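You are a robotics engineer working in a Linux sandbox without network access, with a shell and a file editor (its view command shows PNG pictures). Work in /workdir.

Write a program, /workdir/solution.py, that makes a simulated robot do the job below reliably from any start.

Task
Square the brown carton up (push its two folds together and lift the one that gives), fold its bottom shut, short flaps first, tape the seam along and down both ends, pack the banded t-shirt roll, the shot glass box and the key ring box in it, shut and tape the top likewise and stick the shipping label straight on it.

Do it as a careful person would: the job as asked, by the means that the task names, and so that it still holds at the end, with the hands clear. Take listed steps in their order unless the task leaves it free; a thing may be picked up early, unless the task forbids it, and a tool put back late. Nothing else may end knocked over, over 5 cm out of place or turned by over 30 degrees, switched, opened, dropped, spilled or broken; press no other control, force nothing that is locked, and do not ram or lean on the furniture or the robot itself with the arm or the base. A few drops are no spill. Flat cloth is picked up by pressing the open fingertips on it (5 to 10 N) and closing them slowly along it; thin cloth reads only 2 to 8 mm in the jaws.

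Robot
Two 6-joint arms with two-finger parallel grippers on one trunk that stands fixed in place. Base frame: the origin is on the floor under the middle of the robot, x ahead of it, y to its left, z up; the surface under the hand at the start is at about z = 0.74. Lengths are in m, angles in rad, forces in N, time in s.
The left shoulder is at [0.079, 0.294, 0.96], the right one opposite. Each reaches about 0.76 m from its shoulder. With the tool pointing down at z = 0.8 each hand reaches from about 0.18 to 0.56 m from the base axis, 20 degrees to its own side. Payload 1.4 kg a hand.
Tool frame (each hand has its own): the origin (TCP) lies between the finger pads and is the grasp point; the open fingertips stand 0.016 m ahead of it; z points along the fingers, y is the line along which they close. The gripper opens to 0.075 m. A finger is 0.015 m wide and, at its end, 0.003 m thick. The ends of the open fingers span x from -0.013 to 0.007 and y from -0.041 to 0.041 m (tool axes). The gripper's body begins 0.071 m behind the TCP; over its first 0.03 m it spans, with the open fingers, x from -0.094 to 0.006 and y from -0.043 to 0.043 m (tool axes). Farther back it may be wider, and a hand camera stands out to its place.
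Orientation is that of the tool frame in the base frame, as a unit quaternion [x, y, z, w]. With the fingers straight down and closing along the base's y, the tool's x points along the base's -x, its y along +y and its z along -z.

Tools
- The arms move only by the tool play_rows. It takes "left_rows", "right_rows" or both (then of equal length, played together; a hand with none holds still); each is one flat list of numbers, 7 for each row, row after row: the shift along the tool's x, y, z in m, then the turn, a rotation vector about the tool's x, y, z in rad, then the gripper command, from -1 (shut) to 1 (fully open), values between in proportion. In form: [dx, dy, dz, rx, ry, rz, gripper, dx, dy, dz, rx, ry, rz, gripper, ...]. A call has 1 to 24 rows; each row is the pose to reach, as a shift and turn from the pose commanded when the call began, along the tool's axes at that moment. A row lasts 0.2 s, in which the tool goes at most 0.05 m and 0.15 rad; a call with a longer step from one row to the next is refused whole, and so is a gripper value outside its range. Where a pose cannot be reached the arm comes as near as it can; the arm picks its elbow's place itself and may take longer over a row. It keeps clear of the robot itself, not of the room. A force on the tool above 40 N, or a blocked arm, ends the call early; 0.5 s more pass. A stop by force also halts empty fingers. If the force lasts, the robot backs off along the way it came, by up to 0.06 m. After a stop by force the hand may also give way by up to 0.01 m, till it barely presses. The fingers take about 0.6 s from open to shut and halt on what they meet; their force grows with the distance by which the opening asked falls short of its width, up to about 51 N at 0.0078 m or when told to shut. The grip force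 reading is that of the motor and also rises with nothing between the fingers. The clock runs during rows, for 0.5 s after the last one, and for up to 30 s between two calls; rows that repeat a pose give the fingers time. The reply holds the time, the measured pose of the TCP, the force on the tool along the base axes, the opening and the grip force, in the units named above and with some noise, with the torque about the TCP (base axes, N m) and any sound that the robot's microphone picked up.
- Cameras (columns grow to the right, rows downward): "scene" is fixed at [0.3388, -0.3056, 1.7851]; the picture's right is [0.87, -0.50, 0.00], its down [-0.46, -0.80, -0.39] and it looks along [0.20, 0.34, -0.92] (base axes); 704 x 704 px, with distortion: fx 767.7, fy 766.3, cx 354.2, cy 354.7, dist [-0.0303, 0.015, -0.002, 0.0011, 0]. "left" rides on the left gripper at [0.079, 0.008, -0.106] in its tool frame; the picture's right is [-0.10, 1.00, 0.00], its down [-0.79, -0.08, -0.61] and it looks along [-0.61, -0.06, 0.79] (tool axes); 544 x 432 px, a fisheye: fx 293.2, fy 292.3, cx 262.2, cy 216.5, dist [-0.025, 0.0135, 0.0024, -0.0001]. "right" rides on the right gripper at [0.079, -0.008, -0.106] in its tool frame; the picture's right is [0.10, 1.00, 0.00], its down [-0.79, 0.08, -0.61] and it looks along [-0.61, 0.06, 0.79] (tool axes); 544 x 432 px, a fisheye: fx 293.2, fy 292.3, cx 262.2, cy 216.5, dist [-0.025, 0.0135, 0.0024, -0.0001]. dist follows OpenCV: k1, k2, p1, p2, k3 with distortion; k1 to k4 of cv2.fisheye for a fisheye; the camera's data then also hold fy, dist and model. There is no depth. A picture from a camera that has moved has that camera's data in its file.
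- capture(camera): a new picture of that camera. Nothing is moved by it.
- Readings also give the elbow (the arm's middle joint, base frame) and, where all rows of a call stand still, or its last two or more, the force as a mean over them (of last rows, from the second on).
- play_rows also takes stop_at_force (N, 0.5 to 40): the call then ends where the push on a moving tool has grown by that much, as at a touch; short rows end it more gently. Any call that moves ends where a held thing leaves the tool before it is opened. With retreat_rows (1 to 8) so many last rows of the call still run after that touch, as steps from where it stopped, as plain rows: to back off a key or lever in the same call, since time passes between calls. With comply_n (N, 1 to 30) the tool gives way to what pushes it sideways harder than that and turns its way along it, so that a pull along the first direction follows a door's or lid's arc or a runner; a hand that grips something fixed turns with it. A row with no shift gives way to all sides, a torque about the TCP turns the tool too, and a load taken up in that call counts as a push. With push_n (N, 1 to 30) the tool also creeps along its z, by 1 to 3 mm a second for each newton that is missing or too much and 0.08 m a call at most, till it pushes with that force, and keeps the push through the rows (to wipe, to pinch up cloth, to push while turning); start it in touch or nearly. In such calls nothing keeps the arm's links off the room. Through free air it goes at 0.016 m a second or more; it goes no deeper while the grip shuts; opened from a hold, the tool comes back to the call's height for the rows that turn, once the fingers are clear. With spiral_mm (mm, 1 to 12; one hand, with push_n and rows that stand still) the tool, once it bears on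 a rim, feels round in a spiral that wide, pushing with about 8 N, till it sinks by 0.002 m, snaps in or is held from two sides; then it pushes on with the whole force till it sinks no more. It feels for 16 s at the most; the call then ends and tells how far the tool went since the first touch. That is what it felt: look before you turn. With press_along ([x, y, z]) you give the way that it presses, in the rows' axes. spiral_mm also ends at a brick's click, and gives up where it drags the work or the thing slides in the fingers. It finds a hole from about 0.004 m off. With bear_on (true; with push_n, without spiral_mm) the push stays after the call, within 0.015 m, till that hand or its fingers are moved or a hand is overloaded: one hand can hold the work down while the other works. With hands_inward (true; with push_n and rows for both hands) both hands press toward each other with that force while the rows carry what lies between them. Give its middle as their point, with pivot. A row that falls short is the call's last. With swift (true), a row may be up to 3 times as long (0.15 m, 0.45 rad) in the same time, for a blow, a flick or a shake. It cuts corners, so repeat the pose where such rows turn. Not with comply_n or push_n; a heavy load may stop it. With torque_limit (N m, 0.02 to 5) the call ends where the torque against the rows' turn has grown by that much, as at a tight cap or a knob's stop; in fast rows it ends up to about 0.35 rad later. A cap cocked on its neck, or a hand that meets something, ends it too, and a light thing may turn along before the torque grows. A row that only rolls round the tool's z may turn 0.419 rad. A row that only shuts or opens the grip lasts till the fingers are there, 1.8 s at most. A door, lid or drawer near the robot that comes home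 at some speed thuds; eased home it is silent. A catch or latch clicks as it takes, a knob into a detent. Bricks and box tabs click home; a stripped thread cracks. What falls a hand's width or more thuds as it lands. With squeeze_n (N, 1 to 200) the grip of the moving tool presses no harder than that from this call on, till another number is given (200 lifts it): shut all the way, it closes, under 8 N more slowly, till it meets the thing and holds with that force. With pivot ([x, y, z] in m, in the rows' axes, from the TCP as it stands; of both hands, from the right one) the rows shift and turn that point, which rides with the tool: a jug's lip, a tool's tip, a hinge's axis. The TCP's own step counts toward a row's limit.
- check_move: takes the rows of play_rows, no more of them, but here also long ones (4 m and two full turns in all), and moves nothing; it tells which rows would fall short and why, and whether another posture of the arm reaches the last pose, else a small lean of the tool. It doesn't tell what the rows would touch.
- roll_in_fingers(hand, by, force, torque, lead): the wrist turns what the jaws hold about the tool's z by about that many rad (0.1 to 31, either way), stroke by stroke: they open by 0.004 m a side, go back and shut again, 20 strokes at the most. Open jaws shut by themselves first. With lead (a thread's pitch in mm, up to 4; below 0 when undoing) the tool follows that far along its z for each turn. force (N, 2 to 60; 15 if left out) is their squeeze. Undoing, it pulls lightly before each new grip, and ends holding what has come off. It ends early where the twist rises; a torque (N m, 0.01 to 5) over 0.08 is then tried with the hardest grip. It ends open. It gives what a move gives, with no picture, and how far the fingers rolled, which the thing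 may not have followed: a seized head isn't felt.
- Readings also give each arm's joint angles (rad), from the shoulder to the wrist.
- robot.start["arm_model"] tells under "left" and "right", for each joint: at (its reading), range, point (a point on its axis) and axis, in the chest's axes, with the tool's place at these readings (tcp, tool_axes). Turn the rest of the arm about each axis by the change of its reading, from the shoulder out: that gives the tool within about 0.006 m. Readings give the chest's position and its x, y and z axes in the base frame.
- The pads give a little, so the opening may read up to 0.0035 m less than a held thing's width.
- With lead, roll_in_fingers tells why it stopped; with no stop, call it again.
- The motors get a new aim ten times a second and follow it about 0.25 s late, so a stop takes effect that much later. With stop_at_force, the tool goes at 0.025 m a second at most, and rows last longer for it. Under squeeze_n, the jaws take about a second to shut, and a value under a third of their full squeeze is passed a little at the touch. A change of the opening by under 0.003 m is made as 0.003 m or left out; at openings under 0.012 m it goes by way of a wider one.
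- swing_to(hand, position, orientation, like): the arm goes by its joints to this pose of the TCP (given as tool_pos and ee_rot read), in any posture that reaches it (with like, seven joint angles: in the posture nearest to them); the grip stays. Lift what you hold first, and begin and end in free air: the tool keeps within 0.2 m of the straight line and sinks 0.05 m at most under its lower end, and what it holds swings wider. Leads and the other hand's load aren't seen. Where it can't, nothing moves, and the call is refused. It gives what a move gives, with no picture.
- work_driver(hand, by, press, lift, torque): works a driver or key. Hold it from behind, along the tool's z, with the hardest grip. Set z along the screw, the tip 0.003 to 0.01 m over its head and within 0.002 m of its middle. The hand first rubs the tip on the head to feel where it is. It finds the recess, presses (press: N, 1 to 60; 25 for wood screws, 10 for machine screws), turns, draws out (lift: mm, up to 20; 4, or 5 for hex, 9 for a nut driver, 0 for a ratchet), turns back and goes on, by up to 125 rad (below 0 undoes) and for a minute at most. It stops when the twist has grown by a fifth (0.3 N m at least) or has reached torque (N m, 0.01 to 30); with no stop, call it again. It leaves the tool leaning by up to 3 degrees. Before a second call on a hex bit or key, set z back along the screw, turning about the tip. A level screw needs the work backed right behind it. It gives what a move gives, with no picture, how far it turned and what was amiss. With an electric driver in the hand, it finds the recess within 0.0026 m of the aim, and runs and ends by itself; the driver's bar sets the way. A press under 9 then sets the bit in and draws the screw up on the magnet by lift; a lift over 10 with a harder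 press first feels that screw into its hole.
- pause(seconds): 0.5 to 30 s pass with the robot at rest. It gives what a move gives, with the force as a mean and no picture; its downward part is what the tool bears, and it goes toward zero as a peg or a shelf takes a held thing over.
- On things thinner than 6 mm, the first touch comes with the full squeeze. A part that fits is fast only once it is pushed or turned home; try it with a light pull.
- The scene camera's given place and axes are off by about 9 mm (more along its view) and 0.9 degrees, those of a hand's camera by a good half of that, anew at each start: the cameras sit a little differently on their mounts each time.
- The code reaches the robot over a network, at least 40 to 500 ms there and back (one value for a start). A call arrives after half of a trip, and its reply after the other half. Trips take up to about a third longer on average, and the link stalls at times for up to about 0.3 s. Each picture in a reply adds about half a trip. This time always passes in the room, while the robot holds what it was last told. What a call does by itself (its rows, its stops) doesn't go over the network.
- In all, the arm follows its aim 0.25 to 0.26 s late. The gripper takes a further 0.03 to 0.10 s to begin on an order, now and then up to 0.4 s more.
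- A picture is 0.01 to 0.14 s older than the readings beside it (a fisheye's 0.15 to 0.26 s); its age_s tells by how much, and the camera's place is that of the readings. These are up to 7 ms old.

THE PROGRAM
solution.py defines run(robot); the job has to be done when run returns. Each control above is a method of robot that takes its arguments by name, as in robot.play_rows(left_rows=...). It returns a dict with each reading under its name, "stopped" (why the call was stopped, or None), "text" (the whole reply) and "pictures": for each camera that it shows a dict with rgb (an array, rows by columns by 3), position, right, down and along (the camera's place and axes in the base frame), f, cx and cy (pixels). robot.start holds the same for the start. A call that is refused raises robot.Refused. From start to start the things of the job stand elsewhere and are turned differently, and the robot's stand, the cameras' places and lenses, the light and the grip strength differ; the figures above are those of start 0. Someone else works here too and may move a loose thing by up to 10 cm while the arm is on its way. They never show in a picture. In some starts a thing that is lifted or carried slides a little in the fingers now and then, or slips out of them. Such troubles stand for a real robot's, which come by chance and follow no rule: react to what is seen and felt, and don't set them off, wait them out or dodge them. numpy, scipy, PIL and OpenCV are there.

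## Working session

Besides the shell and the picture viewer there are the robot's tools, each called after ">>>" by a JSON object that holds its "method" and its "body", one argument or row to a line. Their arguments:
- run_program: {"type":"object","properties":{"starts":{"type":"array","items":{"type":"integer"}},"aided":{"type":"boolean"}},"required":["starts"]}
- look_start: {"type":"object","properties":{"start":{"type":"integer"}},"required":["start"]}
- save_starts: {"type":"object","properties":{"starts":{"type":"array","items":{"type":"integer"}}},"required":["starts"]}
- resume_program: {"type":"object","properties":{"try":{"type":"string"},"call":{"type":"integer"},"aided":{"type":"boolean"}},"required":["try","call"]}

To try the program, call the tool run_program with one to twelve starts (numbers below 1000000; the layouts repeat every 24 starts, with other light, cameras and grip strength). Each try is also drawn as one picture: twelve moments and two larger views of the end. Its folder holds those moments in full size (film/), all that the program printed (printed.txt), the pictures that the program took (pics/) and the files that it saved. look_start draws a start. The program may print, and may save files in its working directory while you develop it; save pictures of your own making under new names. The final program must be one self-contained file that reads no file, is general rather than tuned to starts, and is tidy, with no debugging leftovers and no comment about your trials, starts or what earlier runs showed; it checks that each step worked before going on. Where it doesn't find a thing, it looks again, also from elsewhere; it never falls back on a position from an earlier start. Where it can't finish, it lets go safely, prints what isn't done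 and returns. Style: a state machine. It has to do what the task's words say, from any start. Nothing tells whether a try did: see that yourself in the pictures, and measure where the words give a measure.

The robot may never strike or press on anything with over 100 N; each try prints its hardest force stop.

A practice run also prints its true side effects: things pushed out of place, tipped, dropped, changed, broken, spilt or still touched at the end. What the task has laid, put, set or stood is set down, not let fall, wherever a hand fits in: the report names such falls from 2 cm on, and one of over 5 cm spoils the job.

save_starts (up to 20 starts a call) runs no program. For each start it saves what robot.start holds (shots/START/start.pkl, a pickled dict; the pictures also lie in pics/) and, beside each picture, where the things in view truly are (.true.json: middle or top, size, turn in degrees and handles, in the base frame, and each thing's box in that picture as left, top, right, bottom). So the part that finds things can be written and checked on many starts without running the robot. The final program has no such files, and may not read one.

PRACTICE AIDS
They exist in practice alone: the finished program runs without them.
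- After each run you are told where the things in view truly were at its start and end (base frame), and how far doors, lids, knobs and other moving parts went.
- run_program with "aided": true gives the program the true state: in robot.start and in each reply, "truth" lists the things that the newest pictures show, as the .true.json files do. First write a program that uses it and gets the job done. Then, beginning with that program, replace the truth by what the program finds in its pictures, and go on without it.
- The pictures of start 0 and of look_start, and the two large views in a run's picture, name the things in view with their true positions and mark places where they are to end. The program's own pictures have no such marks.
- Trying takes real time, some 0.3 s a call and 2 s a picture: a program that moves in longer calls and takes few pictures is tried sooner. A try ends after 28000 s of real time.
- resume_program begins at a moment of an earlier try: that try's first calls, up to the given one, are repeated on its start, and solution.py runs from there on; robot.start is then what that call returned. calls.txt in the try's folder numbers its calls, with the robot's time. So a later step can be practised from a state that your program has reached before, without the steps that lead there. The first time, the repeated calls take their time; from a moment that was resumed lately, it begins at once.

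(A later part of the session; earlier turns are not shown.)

```bash
cd /workdir; sed -n 1,400p src/8_job.py
```

```text
# ---------------------------------------------------------------------------------------------------- poses for steps

# Joint angles at which a hand's camera sees the table from many sides.
CALIBRATION_POSTURES = np.array([(-0.1, -0.8, 2.3, 0.7, 1.4, -1.3), (1.2, 0.6, 1.6, 1.0, 2.2, -1.2), (1.1, 0.6, 1.8, 0.7, 2.7, -0.7),
                                 (0.7, 0.4, 1.3, 1.0, 2.0, 1.0), (0.6, 0.6, 1.5, 0.8, 1.2, 1.4), (0.1, 0.0, 2.7, -0.6, 0.7, 1.1),
                                 (0.0, 0.5, 1.8, 1.2, 0.8, 1.5), (-0.5, 0.8, 1.4, 1.3, 0.8, 0.5)])
LATCH_SPOT, TAPE_SPOT = (0.37, 0.06, 73), (0.43, 0.012, 23)
FLATS = [lying(*spot, FLAT_SHEAR) for spot in grid(np.arange(0.42, 0.471, 0.01), np.arange(-0.04, 0.121, 0.02), range(60, 86, 5))]
CARTON_AREA = [box(level(x, y, TABLE, yaw), [-0.11, -0.08, 0], [0.11, 0.08, 0.25]) for x, y, yaw in (LATCH_SPOT, TAPE_SPOT, (0.36, 0.04, 5))]
SPADE_JAWS, HOLD_JAWS = 0.05, 0.07

# The carton's way while it is turned over: the place and yaw of the axis, the turn about it and the left hand's slope.
ROLL_WAY = np.array([(0.40, -0.03, 0.94, 20, 0, 10), (0.38, -0.03, 0.99, 16, 45, 3), (0.37, -0.01, 1.02, 12, 90, 3),
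                     (0.39, 0.02, 0.98, 4, 135, -14), (0.37, 0.04, 0.91, 5, 180, -20), (0.36, 0.04, 0.835, 5, 180, -33)])


def top_grip(height, lean=0, flip=0, tilt=0, along=0.0):
    """The grip on a good from above, across its width, in the good's frame."""
    return pose([along, 0, height], rot(UP, flip) @ rot(X, tilt) @ rot(Y, lean) @ DOWN)


def packing_grip(good, flip):
    return top_grip(good.grip_height, 7, flip) @ pose([0.008, 0, 0])


def carry_grip(lean):
    """The grip on the gun's handle that reaches it wherever it lies, in the gun's frame."""
    return pose([0.03, 0, -0.004], axes_zx([sin(lean), 0, -cos(lean)], -X))


def crease_frame(carton):
    """The frame on the table under the crease that the right wall turns about: x to the far end, y to the left fold."""
    crease = apply(carton.frame, [-HALF_LONG + HALF_WIDE * sin(carton.shear), 0, 0])
    return level(crease[0], crease[1], TABLE, yaw_of(carton.frame) - 90)


def pin_pose(C, x, z, lean=22):
    """The shut left fingers at the near edge of the lowest flap."""
    return C @ tip([x, 0.11, z], axes_zx([sin(lean), 0, -cos(lean)], Y))


def spade_pose(C, angle, radius=None, along=-0.07):
    """The right hand's lower finger under the right wall, when that has risen by the angle."""
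    radius = radius or max(0.136 - 0.0004 * angle, 0.128)
    place = [along, -radius * cos(angle) - 0.002 * sin(angle), 0.001 + radius * sin(angle)]
    axes = rot(UP, max(-15 - yaw_of(C), 0) * cos(angle / 2) ** 2) @ axes_zx([0, 1.4, -1], -X)
    return C @ tip(place, axes, FINGERTIP - np.sign(axes[2, 1]) * SPADE_JAWS / 2 * Y)


def pinch_pose(flap, along, lean, flip, depth=0.062, askew=0):
    """The pinch on a flap's free edge."""
    return flap @ pose([along, 0, depth], rot(X, askew) @ axes_zy([sin(lean), 0, -cos(lean)], flip * Y))


def on_flap(carton, k, angle, along, radius=0.058, off=0.004):
    """The place just outside a flap that is folded in by the angle."""
    return apply(carton.flap(k, angle), [along, -off, radius])


def flap_push(carton, k, angle, force):
    """A push that folds a flap, kept steep so that it does not shove the carton away."""
    return force * (0.6 * cos(angle) * carton.hinge(k)[:3, 1] - UP)


def hold_pose(S, place, across, pitch):
    """The open right fingers astride the seam, in the frame S of the carton's top."""
    axes = axes_zx([cos(across) * cos(pitch), sin(across) * cos(pitch), -sin(pitch)], -heading(across))
    return S @ tip(place, axes, FINGERTIP + 0.007 * X)


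def gun_pose(S, s, z, slope, y=0.0, lean=0):
    """The gun with its roller at (s, y, z) in the frame S of the carton's top, its handle raised by the slope and leaning to +y."""
    x_axis, y_axis = -X * cos(slope) - UP * sin(slope), -X * sin(slope) + UP * cos(slope)
    return S @ tip([s, y, z], rot(X, -lean) @ np.column_stack([x_axis, y_axis, np.cross(x_axis, y_axis)]), ROLLER)


def label_spot(carton):
    """The frame in which the label is to lie: along the carton's top, a little beside the seam."""
    return raised(carton.frame, HALF_HIGH) @ pose([0, 0.022, 0])


def wiper_pose(S, s, y, z=0.0):
    return S @ tip([s, y, z], axes_zx([-0.1, -0.7, -1], Y))


def nip_pose(L, place, pitch, askew, flip, jaws=0.0):
    """The tip of the lower finger at a place in a label's frame, with the jaws one above the other."""
    return L @ tip(place, rot(Y, pitch) @ axes_zy(heading(askew), flip * UP), FINGERTIP - flip * jaws / 2 * Y)


# --------------------------------------------------------------------------------------------------------------- job

class Job(Bench):
    """The state machine. Each state looks at how things stand, does one step, checks it and names the next state."""

    TRIES = 4
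    STEPS = ("square the carton up", "fold and tape the bottom", "pack the goods", "fold and tape the top",
             "put the tape gun back", "stick the label on")
    AFTER_SETBACK = {"prise": "place_flat", "square_up": "place_flat", "stand_up": "place_flat", "fold_short": "close", "latch": "close",
                     "shut_long": "close", "tape": "close"}

    def __init__(self, robot):
        super().__init__(robot)
        self.state, self.steps_done, self.setbacks = "calibrate", 0, Counter()
        self.gun_home = self.gun_stand = self.opening_area = None
        self.to_park, self.to_pack = list(GOODS), list(GOODS)

    def run(self):
        while self.state:
            try:
                self.step()
            except Trouble as trouble:
                print(f"{self.state}: {trouble}")
                self.let_go()
                key = (self.state, self.steps_done, len(self.to_park), len(self.to_pack))
                self.setbacks[key] += 1
                if self.setbacks[key] >= self.TRIES:
                    print("Not done: " + "; ".join(self.STEPS[self.steps_done:]))
                    return
                self.state = self.AFTER_SETBACK.get(self.state, self.state)

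    def step(self):
        if self.left.held or self.right.held:
            raise Trouble("a hand is not free")
        self.state = getattr(self, self.state)()

    def calibrate(self):
        """Works out how far the arms and cameras are off, from how the hands' cameras see the things on the table."""
        for arm in self.arms:
            self.rest(arm, 55)
        scene, hand_views = self.eyes.scene(), []
        places = {name: T for name in LOOKS if (T := find_thing(scene, name)) is not None}
        if flat := find_flat(scene):
            places[CARTON] = level(*flat.frame[:3, 3], yaw_of(flat.frame))
        for arm in self.arms:
            for T in Links(arm.side).forward(CALIBRATION_POSTURES)[0]:
                self.travel(arm, T, 0.0, 0.015)
                arm.move(T, hold=1)
                view = self.eyes.hand(arm)
                hand_views.append((arm.side, arm.read, view))
            self.rest(arm, 55)
        marks, after = landmarks(scene, places), self.eyes.scene()
        unmoved = [(middle, look) for middle, look in marks if look.likeness(after, look.points + middle * [1, 1, 0]) > 0.85]
        if len(unmoved) < max(len(marks) - 2, 5):
            raise Trouble("the things have moved meanwhile")
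        self.eyes.calibration = calibrated(scene, unmoved, hand_views)
        for arm in self.arms:
            arm.adopt(self.eyes.calibration.links[arm.side])
        return "survey"

    def survey(self):
        """Finds all things, maps the clutter, and picks the places for opening the carton and for the tape gun."""
        for arm in self.arms:
            self.rest(arm, 55)
        table, view = grid(np.linspace(0.22, 0.72, 11), np.linspace(-0.42, 0.52, 19), [TABLE + 0.02]), self.eyes.scene()
        carton, places = find_flat(view) or self.search(CARTON, find_flat, table[np.abs(table[:, 1] - 0.05) < 0.2]), {}
        for name in LOOKS:
            places[name] = find_thing(view, name)
            if places[name] is None:
                side = 1 if name == GUN or (name in GOODS and GOODS[name].hand == "left") else -1
                places[name] = self.search(name, lambda other: find_thing(other, name), table[side * table[:, 1] > 0])
        self.carton, self.places, self.gun_home = carton, places, places[GUN]
        corners = ((self.left, 0.55, 0.44), (self.left, 0.3, 0.36), (self.right, 0.3, -0.36))
        self.clutter = clutter_map([view, *(self.peer(arm, np.array([x, y, TABLE])) for arm, x, y in corners)], self.room().boxes)
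        grips = [[TAPE_GRIP], [carry_grip(lean) for lean in (15, 25, 35)]]
        spots = grid(np.arange(0.34, 0.59, 0.015), np.arange(0.15, 0.37, 0.015), np.arange(50, 101, 10))
        self.gun_stand = self.free_spot(GUN, spots, level(0.47, 0.26, GUN_HEIGHT, 70), self.left, grips, Room(CARTON_AREA, self.clutter))
        flat = max(FLATS, key=lambda flat: self.opening_room(flat, self.room(CARTON, *GOODS)))
        self.opening_area = [flat.boxes()[0], box(crease_frame(flat), [-0.09, -0.27, 0], [0.05, 0, 0.02])]
        return "park"

    def park(self):
        """Moves the next good out of the area that the carton and the gun need."""
        if not self.to_park:
            return "place_flat"
        name = self.to_park[0]
        good = GOODS[name]
        arm, tool, packing = getattr(self, good.hand), hand_balls(jaws_for(name)), [packing_grip(good, flip) for flip in (0, 180)]
        room = Room(self.room(name).boxes + CARTON_AREA + self.opening_area + thing_boxes(GUN, self.gun_stand), self.clutter)

        def grip_for(place):
            def poses(*option):
                return [backed(place @ top_grip(good.grip_height, *option), back) for back in (0, 0.065)]

            options = itertools.product(range(-50, 51, 10), (0, 180), (0, -10, 10, -18, 18), (0, -0.022, 0.022))
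            return top_grip(good.grip_height, *choose(arm, poses, options, self.room(name), tool,
                                                      lambda lean, flip, tilt, along: 0.004 * abs(lean) + 0.012 * abs(tilt) + 4 * abs(along)))

        place = self.find(name)
        packable = max(ease(arm, [place @ grip, raised(place @ grip, 0.07)], room, tool) for grip in packing) > 0.15
        if not packable or room.distances(box_points(thing_boxes(name, place)[0], 4)).min() < 0.025:
            grip = self.pick_up(name, arm, grip_for)
            spots = grid(np.arange(0.24, 0.62, 0.02), arm.side * np.arange(0.18, 0.6, 0.02), np.arange(-180, 180, 15))
            liked = level(0.27, arm.side * 0.32, TABLE, 0 if grip[0, 0] < 0 else 180)
            self.set_down(arm, self.free_spot(name, spots, liked, arm, [[grip], packing], room))
        self.to_park.pop(0)
        return "park"

    def opening_room(self, flat, room):
        """How much room the hands and the walls have if the flat carton is opened where it is (1 for a comfortable amount)."""
        C = crease_frame(flat)
        pins = [pin_pose(C, -0.139, 0.025, 33), pin_pose(C, -0.12, -0.012)]
        spades = [spade_pose(C, 0, 0.172), spade_pose(C, 5, 0.18), spade_pose(C, 5, 0.175, -0.03), spade_pose(C, 140, along=-0.03)]
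        hand = room.clearances(self.right, self.right.solve(spades)[0], hand_balls(SPADE_JAWS))[:, 1 + len(STAND):].min()
        walls = np.vstack([box_points(flat.boxes()[0], 8), apply(C, grid(np.linspace(-0.125, 0.125, 8), [0.26], [0.05]))])
        return min(self.left.reach(pins).min() / 0.2, self.right.reach(spades).min() / 0.2, hand / 0.02 + 0.5, room.distances(walls).min() / 0.025)

    def slide_flat(self, goal):
        """One stroke of two pressing fingertips that takes the flat carton toward a goal, by 50 degrees at most."""
        yaw = yaw_of(self.carton.frame)
        turn = wrapped(yaw_of(goal) - yaw)
        stroke = turn / np.ceil(max(abs(turn), 1) / 50)
        start, end = level(*self.carton.frame[:2, 3], TABLE, yaw), level(*goal[:2, 3], TABLE, yaw + stroke)
        room, outline = self.room(CARTON), grid(np.linspace(-0.18, 0.18, 9), np.linspace(-0.125, 0.125, 7), [0.005])

        def way_by(dx, dy, late):
            middle = level(*(start[:2, 3] + end[:2, 3]) / 2 + [dx, dy], TABLE, yaw + late * stroke)
            last = end if stroke == turn else moved(end, [dx, dy, 0])
            return [blend(A, B, t) for A, B in ((start, middle), (middle, last)) for t in (0.34, 0.67, 1)]

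        def cost(option):
            points = np.array([apply(T, outline) for T in way_by(*option)])
            clear = np.minimum(room.distances(points).min((1, 2)), points[..., 0].min(1) - 0.165)
            return np.hypot(*option[:2]) + 0.02 * abs(option[2] - 0.5) + 5 * np.maximum(0.012 - clear, 0).sum()

        way = way_by(*min(itertools.product((0, -0.02, 0.02, 0.04), np.arange(-0.06, 0.061, 0.02), (0.5, 0.1, 0.9)), key=cost))

        def finger_way(arm):
            spot = rot(UP, 90 - yaw - stroke / 2) @ [arm.side * 0.105, 0, 0]

            def poses(lean):
                return [tip(apply(T, spot), axes_zx([sin(lean), -0.25 * arm.side, -cos(lean)], -X)) for T in (start, *way)]

            return poses(*choose(arm, poses, grid(range(-10, 41, 5)), room, hand_balls(0), lambda lean: 0.004 * abs(lean)))

        fingers = {arm: finger_way(arm) for arm in self.arms}
        for arm, poses in fingers.items():
            self.travel(arm, raised(poses[0], 0.045), 0.0)
        self.rig.go({arm: [raised(poses[0], 0.006)] * 2 for arm, poses in fingers.items()}, step=0.008, hold=1,
                    push=dict.fromkeys(self.arms, [ORIGIN, -5 * UP]))
        self.rig.go({arm: [raised(T, arm.at[2, 3] - T[2, 3]) for T in poses[1:]] for arm, poses in fingers.items()}, step=0.012, hold=1,
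                    push={arm: 2 * unit(np.diff(np.array(poses)[:, :3, 3], axis=0) + 1e-6) - 5 * UP for arm, poses in fingers.items()})
        self.rig.go({arm: [arm.at, raised(arm.at, 0.045)] for arm in self.arms}, step=0.02, push=dict.fromkeys(self.arms, ORIGIN))
        self.carton = lying(*way[-1][:2, 3], yaw_of(way[-1]), FLAT_SHEAR)

    def place_flat(self):
        """Slides the flat carton to where it can be opened, with its bottom end toward the robot."""
        for _ in range(8):
            carton = self.find_carton()
            if carton.standing:
                return "fetch_gun"
            if carton.shear < 78:
                return "square_up" if carton.shear > 15 else "stand_up"
            now, *rooms = np.minimum([self.opening_room(flat, self.room(CARTON)) for flat in (carton, *FLATS)], 1.3)
            note("opening room", now, max(rooms))
            if now > min(max(rooms) - 0.35, 0.8) and 53 < yaw_of(carton.frame) < 92:
                return "prise"
            self.slide_flat(FLATS[np.argmax([room - np.dot(apart(flat.frame, carton.frame), (1, 0.003)) for flat, room in zip(FLATS, rooms)])].frame)
        raise Trouble("the flat carton does not follow the fingers")

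    def prise(self):
        """Pins the lowest flap by the ledge that juts out, then pushes the right fold toward the left one and lifts it."""
        left, right, C = self.left, self.right, crease_frame(self.carton)
        feel = {left: pin_pose(C, -0.139, 0), right: spade_pose(C, 0, 0.172)}
        for arm, jaws in zip(self.arms, (0.0, SPADE_JAWS)):
            self.travel(arm, raised(feel[arm], 0.025), jaws, 0.015)
        self.rig.go({arm: raised(T, -0.007) for arm, T in feel.items()}, step=0.005, hold=1)
        floor = {arm: arm.at[2, 3] - T[2, 3] for arm, T in feel.items()}
        hover = {left: raised(feel[left], floor[left] + 0.004), right: raised(feel[right], floor[right] + 0.002)}
        self.rig.go(hover, step=0.005)
        for arm, T in hover.items():
            arm.settle(T, 2)
        left.move(moved(left.goal, 0.018 * C[:3, 0]), step=0.003)
        note("slid", left.at[2, 3] - feel[left][2, 3] - floor[left])
        ledge = moved(left.goal, 0.003 * C[:3, 0] - 0.005 * UP)
        left.move([ledge, ledge], [ORIGIN, 3 * C[:3, 0] - 12 * UP], step=0.003, hold=1)
        note("ledge", left.at[2, 3] - feel[left][2, 3] - floor[left], list(floor.values()), apply(inv(C) @ left.at, FINGERTIP))
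        if left.at[2, 3] - feel[left][2, 3] - floor[left] > 0.0048:
            raise Trouble("the fingers have missed the ledge")

        def spade(angle):
            return raised(spade_pose(C, angle), (floor[right] + 0.001) * cos(angle))

        right.move(spade(0), step=0.004)
        right.move([spade(a) for a in range(2, 25, 2)])
        note("lag", right.at[:3, 3] - right.goal[:3, 3])
        if right.goal[2, 3] - right.at[2, 3] < 0.007:
            raise Trouble("the fold rises without the walls opening")
        right.move([spade(a) for a in range(26, 47, 2)], hold=2)
        check("up")
        right.move([spade(a) for a in range(40, 4, -5)] + [spade_pose(C, 5, 0.18)], step=0.02)
        self.unpin()
        self.carton = lying(*apply(C, [0.005, HALF_LONG - HALF_WIDE * sin(77), 0])[:2], yaw_of(C) + 90, 77.0)
        check("prised")
        return "square_up"

    def unpin(self):
        self.left.move([self.left.at, raised(backed(self.left.at, 0.03), 0.005)], ORIGIN, step=0.01)

    def square_up(self):
        """Pins the lowest flap further in and takes the walls well past square, from where they spring back to it."""
        left, right, C = self.left, self.right, crease_frame(self.carton)
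        risen = np.clip(82 - self.carton.shear, 3, 50)

        def spade(angle, radius=None):
            return spade_pose(C, angle, radius, -0.03)

        self.travel(left, pin_pose(C, -0.139, 0.025, 33), 0.0, 0.015)
        self.travel(right, spade(risen, 0.177), SPADE_JAWS, 0.015)
        pin = pin_pose(C, -0.111, 0, 33)
        left.move([pin_pose(C, -0.135, 0.013, 33), raised(pin, 0.013), pin, pin], [ORIGIN] * 3 + [-15 * UP], step=0.005, hold=1)
        note("pin", left.at[2, 3] - pin[2, 3])
        right.move(spade(risen), step=0.01)
        right.move([spade(a) for a in np.linspace(risen, 140, 30)], hold=4)
        check("over")
        right.move([spade(a) for a in range(135, 54, -10)] + [spade(45, 0.16)])
        self.unpin()
        self.carton = lying(*apply(C, [0, HALF_LONG, 0])[:2], yaw_of(C) + 90, 4.0)
        if abs(self.find_carton().shear) > 15:
            raise Trouble("the carton has not stayed square")
        return "stand_up"

    def stand_up(self):
        """Takes the tube by its upper bottom flap and stands it up, bottom upward."""
        right, carton = self.right, self.carton
        goal = carton.at(level(*LATCH_SPOT[:2], TABLE + 0.125, LATCH_SPOT[2]))

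        def way(along, lean, flip, askew):
            poses = []
            for t, lift in ((0, 0), (0, 0.06), (0.25, 0.075), (0.5, 0.075), (0.75, 0.06), (1, 0.03), (1, 0)):
                flap = carton.at(raised(blend(carton.frame, goal.frame, t), lift)).flap(3, 0)
                poses.append(pinch_pose(flap, along, lean, flip, 0.054, askew + t * (5 - askew)))
            return [backed(poses[0], 0.055), *poses, backed(poses[-1], 0.05)]

        options = itertools.product(np.arange(-0.025, 0.051, 0.0125), range(20, 51, 5), (1, -1), (10, 14, 18, 22))
        best = choose(right, way, options, self.room(CARTON), hand_balls(0.02),
                      lambda along, lean, flip, askew: 2 * abs(along) + 0.002 * lean + 0.012 * askew)
        note("stand", best)
        before, grip, *lifted, down, after = way(*best)
        self.rest(self.left)
        self.travel(right, before, 0.06, 0.015)
        right.move(grip, step=0.015)
        if right.grip(0) < 0.0012:
            raise Trouble("the flap is not in the jaws")
        right.move(lifted, step=0.025, turn=5)
        right.move(down, step=0.01, hold=1)
        right.grip(0.04)
        right.move(after)
        self.carton = goal
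        if not self.find_carton().standing:
            raise Trouble("the carton does not stand")
        self.steps_done = 1
        return "fetch_gun"

    def move_gun(self, goal):
        """Carries the gun to a place, with a change of grip on the way if no one grip suits both ends."""
        left, room, grips = self.left, self.room(GUN), [carry_grip(lean) for lean in range(0, 61, 5)]

        def eases(place):
            poses = [[T, backed(T, 0.065), raised(T, 0.06)] for T in place @ grips]
            return np.minimum(ease(left, poses, room, hand_balls(0.03)), 0.35) - 0.002 * np.arange(len(grips))

        for _ in range(4):
            place, stop = self.find(GUN), goal
            if near(place, goal, 0.02, 8):
                return
            here, there = eases(place), eases(goal)
            if np.minimum(here, there).max() < min(0.2, here.max() - 0.05, there.max() - 0.05):
                spots = grid(np.arange(0.42, 0.6, 0.015), np.arange(0.2, 0.37, 0.015), np.arange(0, 71, 10))
                stop = self.free_spot(GUN, spots, blend(place, goal, 0.5), left, [[grips[np.argmax(end)]] for end in (here, there)], room)
            self.pick_up(GUN, left, lambda T: grips[np.argmax(np.minimum(eases(T), eases(stop)))])
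            self.set_down(left, stop)
        raise Trouble("the tape gun does not get to its place")

    def fetch_gun(self):
        """Lays the tape gun where the left hand can take it the way that taping needs."""
        self.move_gun(self.gun_stand)
        return "close"

    def close(self):
        """Looks how far the flaps at the upper end are folded."""
        short = min(self.find_carton().flaps[k] for k in SHORT_FLAPS)
        return "fold_short" if short < 40 else "latch" if short < 75 else "shut_long"

    def at_spot(self, spot):
        return near(self.carton.frame, level(spot[0], spot[1], self.carton.frame[2, 3], spot[2]), 0.016, 4.5)

    def fold(self, arm, k, spot, angle=None):
        """Pinches a flap, slides the carton by it to a spot, and breaks its crease by bending it to the angle."""
        here = self.carton
        there = here if self.at_spot(spot) else here.at(level(spot[0], spot[1], here.frame[2, 3], spot[2]))
        now = here.flaps[k]
        last = now if angle is None else angle

        def poses(*option):
            first, *later = (pinch_pose(flap, *option) for flap in (here.flap(k), there.flap(k), there.flap(k, last)))
            return [backed(first, 0.045), first, *later]

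        span = 0.08 if k in LONG_FLAPS else 0.03
        options = list(itertools.product(np.linspace(-span, span, 5), range(-50, 51, 10), (1, -1)))
```

```bash
cd /workdir; sed -n 400,760p src/8_job.py
```

```text
        options = list(itertools.product(np.linspace(-span, span, 5), range(-50, 51, 10), (1, -1)))
        if k in LONG_FLAPS and angle:
            options = [(-0.093, lean, 1) for lean in (54, 58, 62, 66, 70)]
        options = [option for option in options if arm.reach(poses(*option)[:2]).min() > 0.08]
        if not options:
            raise Trouble(f"the {arm.name} hand cannot reach the flap")
        room = Room(self.room(CARTON).boxes + there.boxes(k), self.clutter)
        grip = choose(arm, lambda *o: poses(*o)[2:], options, room, hand_balls(0.004), lambda along, lean, flip: 0.001 * abs(lean) + 0.5 * abs(along))
        note("fold", arm.name, k, grip)
        self.rest(arm.other)
        self.travel(arm, poses(*grip)[0], 0.05, 0.015)
        arm.move(poses(*grip)[1], step=0.02)
        if arm.grip(0) < 0.0012:
            raise Trouble("the flap is not in the jaws")
        if there is not here:
            way = [raised(pinch_pose(here.at(blend(here.frame, there.frame, t)).flap(k), *grip), 0.004) for t in (0.25, 0.5, 0.75, 1)]
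            arm.move(way, step=0.02, turn=4.5)
            arm.settle(way[-1])
            self.carton = there
        if angle is not None:
            arm.move([pinch_pose(there.flap(k, a), *grip) for a in np.linspace(now, angle, 9)[1:]], hold=2)
            last = max(now, angle / 2)
            arm.move([pinch_pose(there.flap(k, a), *grip) for a in np.linspace(angle, last, 4)[1:]])
        arm.grip(0.04)
        arm.move(backed(pinch_pose(there.flap(k, last), *grip), 0.05))
        self.carton = there.folded(k, last)
        self.find_carton()

    def fold_short(self):
        """Breaks the creases of the short flaps and sweeps both in past square, so that they stay half shut."""
        for k in SHORT_FLAPS:
            if self.carton.flaps[k] < 15:
                self.fold(self.left, k, LATCH_SPOT, 50)
        if not self.at_spot(LATCH_SPOT):
            self.fold(self.right, 3, LATCH_SPOT)
        carton = self.carton
        if min(carton.flaps[k] for k in SHORT_FLAPS) < 12:
            raise Trouble("a short flap's crease has not given")

        def fingers(arm, angles):
            s, k = arm.side, 0 if arm is self.left else 2
            axes = [rot(X, -7.5 - 2.5 * s) @ axes_zx([-s * sin(22 - 0.07 * a), 0, -cos(22 - 0.07 * a)], Y) for a in angles]
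            return [tip(on_flap(carton, k, a, 0.025 * s), carton.frame[:3, :3] @ R) for a, R in zip(angles, axes)]

        for arm in self.arms:
            self.travel(arm, fingers(arm, [5])[0], 0.0, 0.012)
        self.rig.go({arm: fingers(arm, range(10, 106, 5)) for arm in self.arms}, hold=2)
        check("swept")
        self.rig.go({arm: fingers(arm, range(95, 34, -10)) for arm in self.arms})
        self.carton = carton.folded(0, 53).folded(2, 53)
        if min(self.find_carton().flaps[k] for k in SHORT_FLAPS) < 40:
            raise Trouble("a short flap has sprung back")
        return "latch"

    def latch(self):
        """Holds both short flaps down with the left fingers while the first long flap is folded over their edges."""
        left, right, carton, F = self.left, self.right, self.carton, self.carton.frame

        def skid(height):
            return F @ tip([-0.058, -0.028, 0.047 + height], axes_zx([-cos(47), 0, -sin(47)], UP), FINGERTIP - 0.013 * X)

        def pinch(angle):
            return pinch_pose(carton.flap(1, angle), 0.085, -68, -1)

        def finger(angle):
            return tip(on_flap(carton, 1, angle, -0.04), F[:3, :3] @ axes_zx([-0.5, -0.6, -1], Y))

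        self.rest(right)
        self.travel(left, skid(0.06), 0.0, 0.012)
        left.load = Load(point=np.array([-0.05, 0, -0.025]))
        left.move([skid(0.04), skid(0.02), skid(-0.008)], [ORIGIN, -3 * UP, -5 * UP], step=0.008)
        self.carton = carton.folded(0, 90).folded(2, 90)
        check("skid")
        now = carton.flaps[1]
        self.travel(right, raised(backed(pinch(now), 0.01), 0.035), 0.05, 0.012)
        right.move(pinch(now), step=0.02)
        if right.grip(0) < 0.0012:
            raise Trouble("the flap is not in the jaws")
        right.move([pinch(a) for a in np.linspace(now, 72, 12)[1:]], hold=2)
        self.carton = self.carton.folded(1, 70)
        check("bent")
        left.move(skid(0.075), ORIGIN, step=0.02)
        left.load = Load()
        self.travel(left, raised(finger(70), 0.025), 0.0, 0.012)
        left.move([finger(72)] * 2, [ORIGIN, flap_push(carton, 1, 72, 5)], step=0.008)
        check("finger")
        right.grip(0.016)
        right.move(backed(pinch(72), 0.045), step=0.02)
        left.move([finger(80), finger(90)], [flap_push(carton, 1, 80, 6), -7 * UP], step=0.008, hold=2)
        check("pressed")
        left.move([finger(a) for a in (80, 60, 40, 25)], ORIGIN)
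        self.carton = self.carton.folded(1, 40).folded(0, 86).folded(2, 86)
        if min(self.find_carton().flaps[k] for k in SHORT_FLAPS) < 75:
            raise Trouble("a short flap has not stayed under the long one")
        return "shut_long"

    def shut_long(self):
        """Folds both long flaps down and holds them with the right fingers astride the seam."""
        self.find(GUN)
        self.find_carton()
        if not self.at_spot(TAPE_SPOT):
            self.fold(self.right, 3, TAPE_SPOT)
        if self.carton.flaps[3] < (30 if self.to_pack else 22):
            self.fold(self.right, 3, TAPE_SPOT, 77 if self.to_pack else 65)
        left, right, carton, F = self.left, self.right, self.carton, self.carton.frame

        def finger(angle):
            return tip(on_flap(carton, 1, angle, 0.055, 0.06), F[:3, :3] @ axes_zx([0.4, -0.9, -1], Y))

        def fork(angle):
            return hold_pose(F, apply(inv(F), on_flap(carton, 3, angle, 0.067, 0.056)) + heading(145) * HOLD_JAWS / 2, 55, 42)

        self.rest(right)
        self.travel(left, moved(finger(carton.flaps[1] - 15), 0.01 * F[:3, 1]), 0.0, 0.015)
        self.travel(right, raised(fork(carton.flaps[3] - 10), 0.04), HOLD_JAWS, 0.015)
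        right.move(fork(carton.flaps[3] - 10), step=0.02)
        steps = (((38, 0), (30, 0)), ((50, 2), (40, 1.5)), ((60, 3), (46, 2.5)), ((75, 4.5), (46, 2.5)), ((90, 7), (46, 2.5)),
                 ((90, 7), (60, 3.5)), ((90, 7), (75, 4.5)), ((90, 7), (90, 7)))
        self.rig.go({left: [finger(a) for (a, _), _ in steps], right: [fork(a) for _, (a, _) in steps]}, step=0.006,
                    push={left: [flap_push(carton, 1, *step) for step, _ in steps], right: [flap_push(carton, 3, *step) for _, step in steps]})
        check("shut")
        self.rig.go({}, push={left: ORIGIN, right: -14 * UP})
        left.move(raised(finger(85), 0.05))
        self.carton = replace(carton, flaps=(90.0,) * 4)
        if min(self.find_carton([left]).flaps[k] for k in LONG_FLAPS) < 75:
            raise Trouble("a long flap is not down")
        return "tape"

    def tape(self):
        """Lays one strip up the near end, along the seam and down the far end. The roller finds the walls and edges by feel."""
        left, right, S = self.left, self.right, raised(self.carton.frame, HALF_HIGH)
        grip, along = raised(self.pick_up(GUN, left, lambda place: TAPE_GRIP, [left]), 0.004), S[:3, 0]

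        def check_grip():
            nonlocal grip
            seen = gun_grip(self.eyes.hand(left), left.at)
            if np.linalg.norm(apply(grip @ inv(seen), ROLLER) - ROLLER) > 0.006:
                grip = seen

        def gun(*place, **leaning):
            return gun_pose(S, *place, **leaning) @ grip

        def roller():
            return apply(inv(S) @ left.at @ inv(grip), ROLLER)[::2]

        def expect(rips, height=None):
            note("roller", 1000 * roller(), self.rig.sounds.count("rip"))
            if height is not None and abs(roller()[1] - height) > 0.008:
                raise Trouble("the roller does not run on the carton")
            if "snap" in self.rig.sounds or self.rig.sounds.count("rip") < rips:
                raise Trouble("the tape does not take hold")

        self.travel(left, gun(-0.03, 0.045, 85, 0.11))
        check_grip()
        left.move(gun(-0.075, 0.035, 94, 0.052), step=0.02)
        left.move(gun(-0.075, 0.006, 94, 0.052), -4 * UP, step=0.006, hold=2)
        top = roller()[1] - ROLLER_RADIUS
        note("top", top)
        way = ((-0.08, 0.032, 0.05), (-0.125, 0.027, 0.025), (-0.141, 0, 0.012), (-0.141, -0.04, 0))
        left.move([gun(s, top + z, 94, y, lean=5) for s, z, y in way], ORIGIN, step=0.02)
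        check_grip()
        self.rig.sounds.clear()
        left.move(gun(-0.11, top - 0.04, 94, lean=5), 4 * along, step=0.006, hold=2)
        check("wall", S)
        expect(0)
        left.move(gun(roller()[0], top - 0.007, 94, lean=5), 4.2 * along + 0.5 * UP, step=0.006)
        wall = roller()[0]
        for s, z in ((0, -0.002), (0, 0.001), (0, 0.004), (0, 0.007), (0.002, 0.01), (0.006, 0.013), (0.012, 0.015), (0.02, 0.016)):
            note("  edge", 1000 * (roller() - [wall, top]))
            if roller()[0] > wall + ROLLER_RADIUS:
                break
            left.move(gun(wall + s, top + z, 94, lean=5), 2.5 * along)
        if roller()[0] < wall + ROLLER_RADIUS or roller()[1] < top + 0.005:
            raise Trouble("the roller does not get over the edge")
        z = top + ROLLER_RADIUS
        left.move([gun(wall + 0.021, z, 95, lean=4), gun(wall + 0.055, z, 98)], -5.5 * UP, step=0.008)
        check("top", S)
        expect(3, z)
        right.move([right.goal, raised(right.goal, 0.03)], ORIGIN, step=0.02)
        self.travel(right, hold_pose(S, [-0.07, -0.10, 0.03], 55, 45), margin=0.012)
        check_grip()
        left.move([gun(0.0, z, 90), gun(0.06, z + 0.005, 50)], step=0.01, turn=3.5)
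        check("mid", S)
        expect(6, z)
        hold = hold_pose(S, [-0.055, -0.005, 0], 45, 55)
        self.travel(right, raised(hold, 0.025), margin=0.012)
        right.move([hold, hold], [ORIGIN, -14 * UP], step=0.008)
        check_grip()
        left.move(gun(wall + 0.195, z + 0.007, 42), step=0.01, turn=3.5)
        z = roller()[1]
        for s in wall + np.arange(0.2, 0.28, 0.005):
            left.move(gun(s, z, 42))
            if roller()[1] < z - 0.005:
                break
        note("far edge", s - wall)
        left.move(gun(roller()[0], z - 0.025, 42), -5 * along, step=0.005)
        wall, laid = roller()[0], self.rig.sounds.count("rip")
        left.move(gun(wall, z - 0.012, 42), step=0.005)
        left.move([gun(wall, z - 0.03, 42), gun(wall, z - 0.054, 42)], -5 * along - 1.5 * UP, step=0.006)
        check("down", S)
        expect(laid + 1)
        z = roller()[1]
        left.move([gun(wall + 0.01, z, 45), gun(wall + 0.045, z + 0.01, 55), gun(wall + 0.035, 0.05, 60)], ORIGIN, step=0.012)
        note("sounds", Counter(self.rig.sounds))
        right.move([right.goal, raised(right.goal, 0.04)], ORIGIN, step=0.02)
        self.set_down(left, self.gun_stand)
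        carton = self.find_carton()
        note("taped", seam_taped(self.view, carton))
        if min(carton.flaps) < 80 or seam_taped(self.view, carton) < 0.85:
            raise Trouble("the tape does not cover the seam")
        self.steps_done += 1
        return "turn_over" if self.to_pack else "return_gun"

    def turn_over(self):
        """Clamps the carton between both hands above its middle and rolls it over onto its taped bottom."""
        if min(self.find_carton().flaps) < 75:
            return "pack"
        F = self.carton.frame

        def fingers(arm, stop, out=0.0):
            x, y, z, yaw, turn, slope = stop
            axes = rot(Y, turn - 7) @ axes_zy([0, -cos(slope), -sin(slope)], X) if arm is self.left else axes_zx([0.23, 0.82, -0.52], -X)
            return level(x, y, z, yaw) @ tip([0, arm.side * (HALF_WIDE + BOARD / 2 + out), 0], axes, FINGERTIP - 0.003 * X)

        def press(arm, stop):
            return -12 * arm.side * heading(stop[3] + 90) + 0.6 * UP

        first = np.array([*F[:2, 3], F[2, 3] - 0.042, yaw_of(F), 0, 30])
        stops = np.vstack([first, ROLL_WAY])
        stops = [a + t * (b - a) for a, b in zip(stops, stops[1:]) for t in (0.25, 0.5, 0.75, 1)]
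        for arm, jaws in zip(self.arms, (0.06, 0.0)):
            self.travel(arm, fingers(arm, first, 0.03), jaws)
        self.rig.go({arm: fingers(arm, first) for arm in self.arms}, step=0.01)
        self.rig.go({}, hold=2, push={arm: press(arm, first) for arm in self.arms})
        self.rig.go({arm: [fingers(arm, stop) for stop in stops] for arm in self.arms}, step=0.015, turn=5.7,
                    push={arm: [press(arm, stop) for stop in stops] for arm in self.arms})
        check("rolled")
        self.rig.go({}, push=dict.fromkeys(self.arms, ORIGIN))
        self.rig.go({arm: fingers(arm, stops[-1], 0.03) for arm in self.arms}, step=0.015)
        self.carton = self.carton.reversed().at(level(0.355, 0.04, TABLE + HALF_HIGH, 5))
        if min(self.find_carton().under) < 75:
            raise Trouble("the carton has not come over")
        return "pack"

    def pack(self):
        """Lays the roll along the right wall and stacks the two boxes along the left one."""
        if not self.to_pack:
            self.steps_done = 3
            return "close"
        name = self.to_pack[0]
        good = GOODS[name]
        arm = getattr(self, good.hand)
        self.find(name)
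        inside = level(*self.find_carton().frame[:2, 3], TABLE + 2 * BOARD, yaw_of(self.carton.frame))

        def grip_for(place):
            return max((packing_grip(good, flip) for flip in (0, 180)), key=lambda grip: arm.reach([place @ grip, raised(place @ grip, 0.07)]).min())

        self.rest(arm.other)
        self.pick_up(name, arm, grip_for)
        low = sum(other.size[2] for n, other in GOODS.items() if n not in self.to_pack and other.hand == good.hand) + good.grip_height + 0.003
        stops = ((0, 0, 0.225, -10, 15), (-0.02, 0.5, 0.13, 5, good.lean), (-0.02, 0.7, 0.09, 9, good.lean),
                 (-0.007, 0.85, 0.06, 8, good.lean), (-0.01, 1, 0, 7, good.lean))

        def way_in(steeper):
            return [inside @ pose([x, -arm.side * share * good.side, max(z, low)], rot(X, -arm.side * lean) @ rot(Y, pitch - steeper * (z > 0)) @ DOWN)
                    for x, share, z, pitch, lean in stops]

        way = way_in(*choose(arm, way_in, grid((0, 4, 8)), self.room(CARTON), hand_balls(0), lambda steeper: 0.02 * steeper))
        self.travel(arm, way[0], margin=0.015)
        arm.move(way[1:4], step=0.015)
        arm.move(way[4], step=0.01, hold=1)
        note("low", arm.at[:3, 3] - way[4][:3, 3])
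        arm.load = Load()
        arm.grip(arm.opening + 0.012)
        arm.held = None
        self.to_pack.pop(0)
        arm.move(way[3::-1], step=0.02)
        return "pack"

    def return_gun(self):
        self.move_gun(self.gun_home)
        self.steps_done = 5
        return "label"

    def label(self):
        """Peels the label off by its free end, lays it on the carton far end first, and holds it while the fingers slide out."""
        left, right, S = self.left, self.right, label_spot(self.find_carton())
        if label_error(self.view, S) is not None:
            return "wipe"
        L, goal = self.find(LABEL), S @ pose(-0.002 * X)
        end, free = np.array([-LABEL_LENGTH / 2 + 0.017, 0, 0]), LABEL_LENGTH - 0.017

        def nip_place(slope):
            chord = free - 0.002 * slope / 40
            return np.array([LABEL_LENGTH / 2 - chord * cos(slope), 0, chord * sin(slope)])

        def lay(slope, askew, flip, jaws=0.0):
            return nip_pose(goal, nip_place(slope), 24, askew, flip, jaws)

        def way_in(*option):
            return [backed(nip_pose(L, end, *option), back) for back in (0.04, 0)]

        holds = [hold for hold in itertools.product(range(-30, 41, 10), (1, -1))
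                 if right.reach([lay(40, *hold), moved(lay(4, *hold), -0.04 * goal[:3, 0])]).min() > 0.12]
        pitch, *hold = choose(right, way_in, [(pitch, *hold) for pitch in range(20, 56, 5) for hold in holds], self.room(LABEL), hand_balls(0.04),
                              lambda pitch, askew, _: 0.006 * abs(pitch - 25) + 0.004 * abs(askew))
        note("label", pitch, hold)
        (before, nip), flip = way_in(pitch, *hold), hold[1]
        self.rest(left, 20)
        self.travel(right, before, 0.04, 0.015)
        right.move(nip, step=0.01, hold=1)
        right.settle(nip)
        right.grip(0)
        right.move([moved(nip, L[:3, :3] @ shift) for shift in ([-0.003, 0, 0.025], [-0.01, 0, 0.06], [-0.03, 0, 0.12])], step=0.012)
        right.load = Load(np.array([[0, -flip * 0.005, 0.05, 0.035], [0, -flip * 0.02, 0.09, 0.035]]))
        self.travel(right, raised(lay(40, *hold), 0.025), margin=0.015)
        right.load, view = Load(), self.eyes.scene()
        error = label_error(view, goal @ pose(nip_place(40) + 0.025 * UP, rot(Y, 28)) @ pose(-end))
        if error is not None:
            goal = goal @ inv(level(0, error[1, 3], 0, yaw_of(error)))
        elif find_thing(view, LABEL, L) is not None:
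            raise Trouble("the label has stayed on its feeder")
        right.move(raised(lay(40, *hold), 0.015), step=0.015)
        right.move([raised(lay(40, *hold), -0.003)] + [lay(slope, *hold) for slope in (30, 20, 12, 4)], step=0.007)
        self.travel(left, wiper_pose(S, 0.015, 0, 0.03), 0.04, 0.015)
        left.move(wiper_pose(S, 0.015, 0), -6 * UP, step=0.01, hold=2)
        right.jaws = 0.012
        right.move(lay(4, *hold, 0.012), hold=3)
        out = moved(lay(4, *hold, 0.012), -0.04 * goal[:3, 0])
        right.move([out, raised(out, 0.03)], step=0.008)
        self.rest(right, 20)
        left.move(raised(left.goal, 0.012), ORIGIN, step=0.02)
        return "wipe"

    def wipe(self):
        """Wipes the label down from its middle outward."""
        left, S = self.left, label_spot(self.carton)
        self.rest(self.right, 20)
        self.travel(left, wiper_pose(S, 0, 0, 0.012), 0.04, 0.015)
        for y in (0, -0.024, 0.024):
            left.move(wiper_pose(S, 0, y, 0.012), step=0.02)
            left.move([wiper_pose(S, s, y) for s in (0, 0.032, -0.032)], -6 * UP, step=0.01)
            left.move(raised(left.goal, 0.012), ORIGIN, step=0.02)
        self.rest(left, 20)
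        return "inspect"

    def inspect(self):
        """Looks whether the label lies straight on the shut carton, with both hands clear."""
        S = label_spot(self.find_carton())
        error = self.search(LABEL, lambda view: label_error(view, S), apply(S, PRINT_LOOK.points[::50] * [1, 1, 0]))
        if abs(yaw_of(error)) > 5:
            print(f"The label is {abs(yaw_of(error)):.0f} degrees askew.")
        for arm in self.arms:
            self.rest(arm, 20)
        self.steps_done = 6
        return None


def run(robot):
    Job(robot).run()
```

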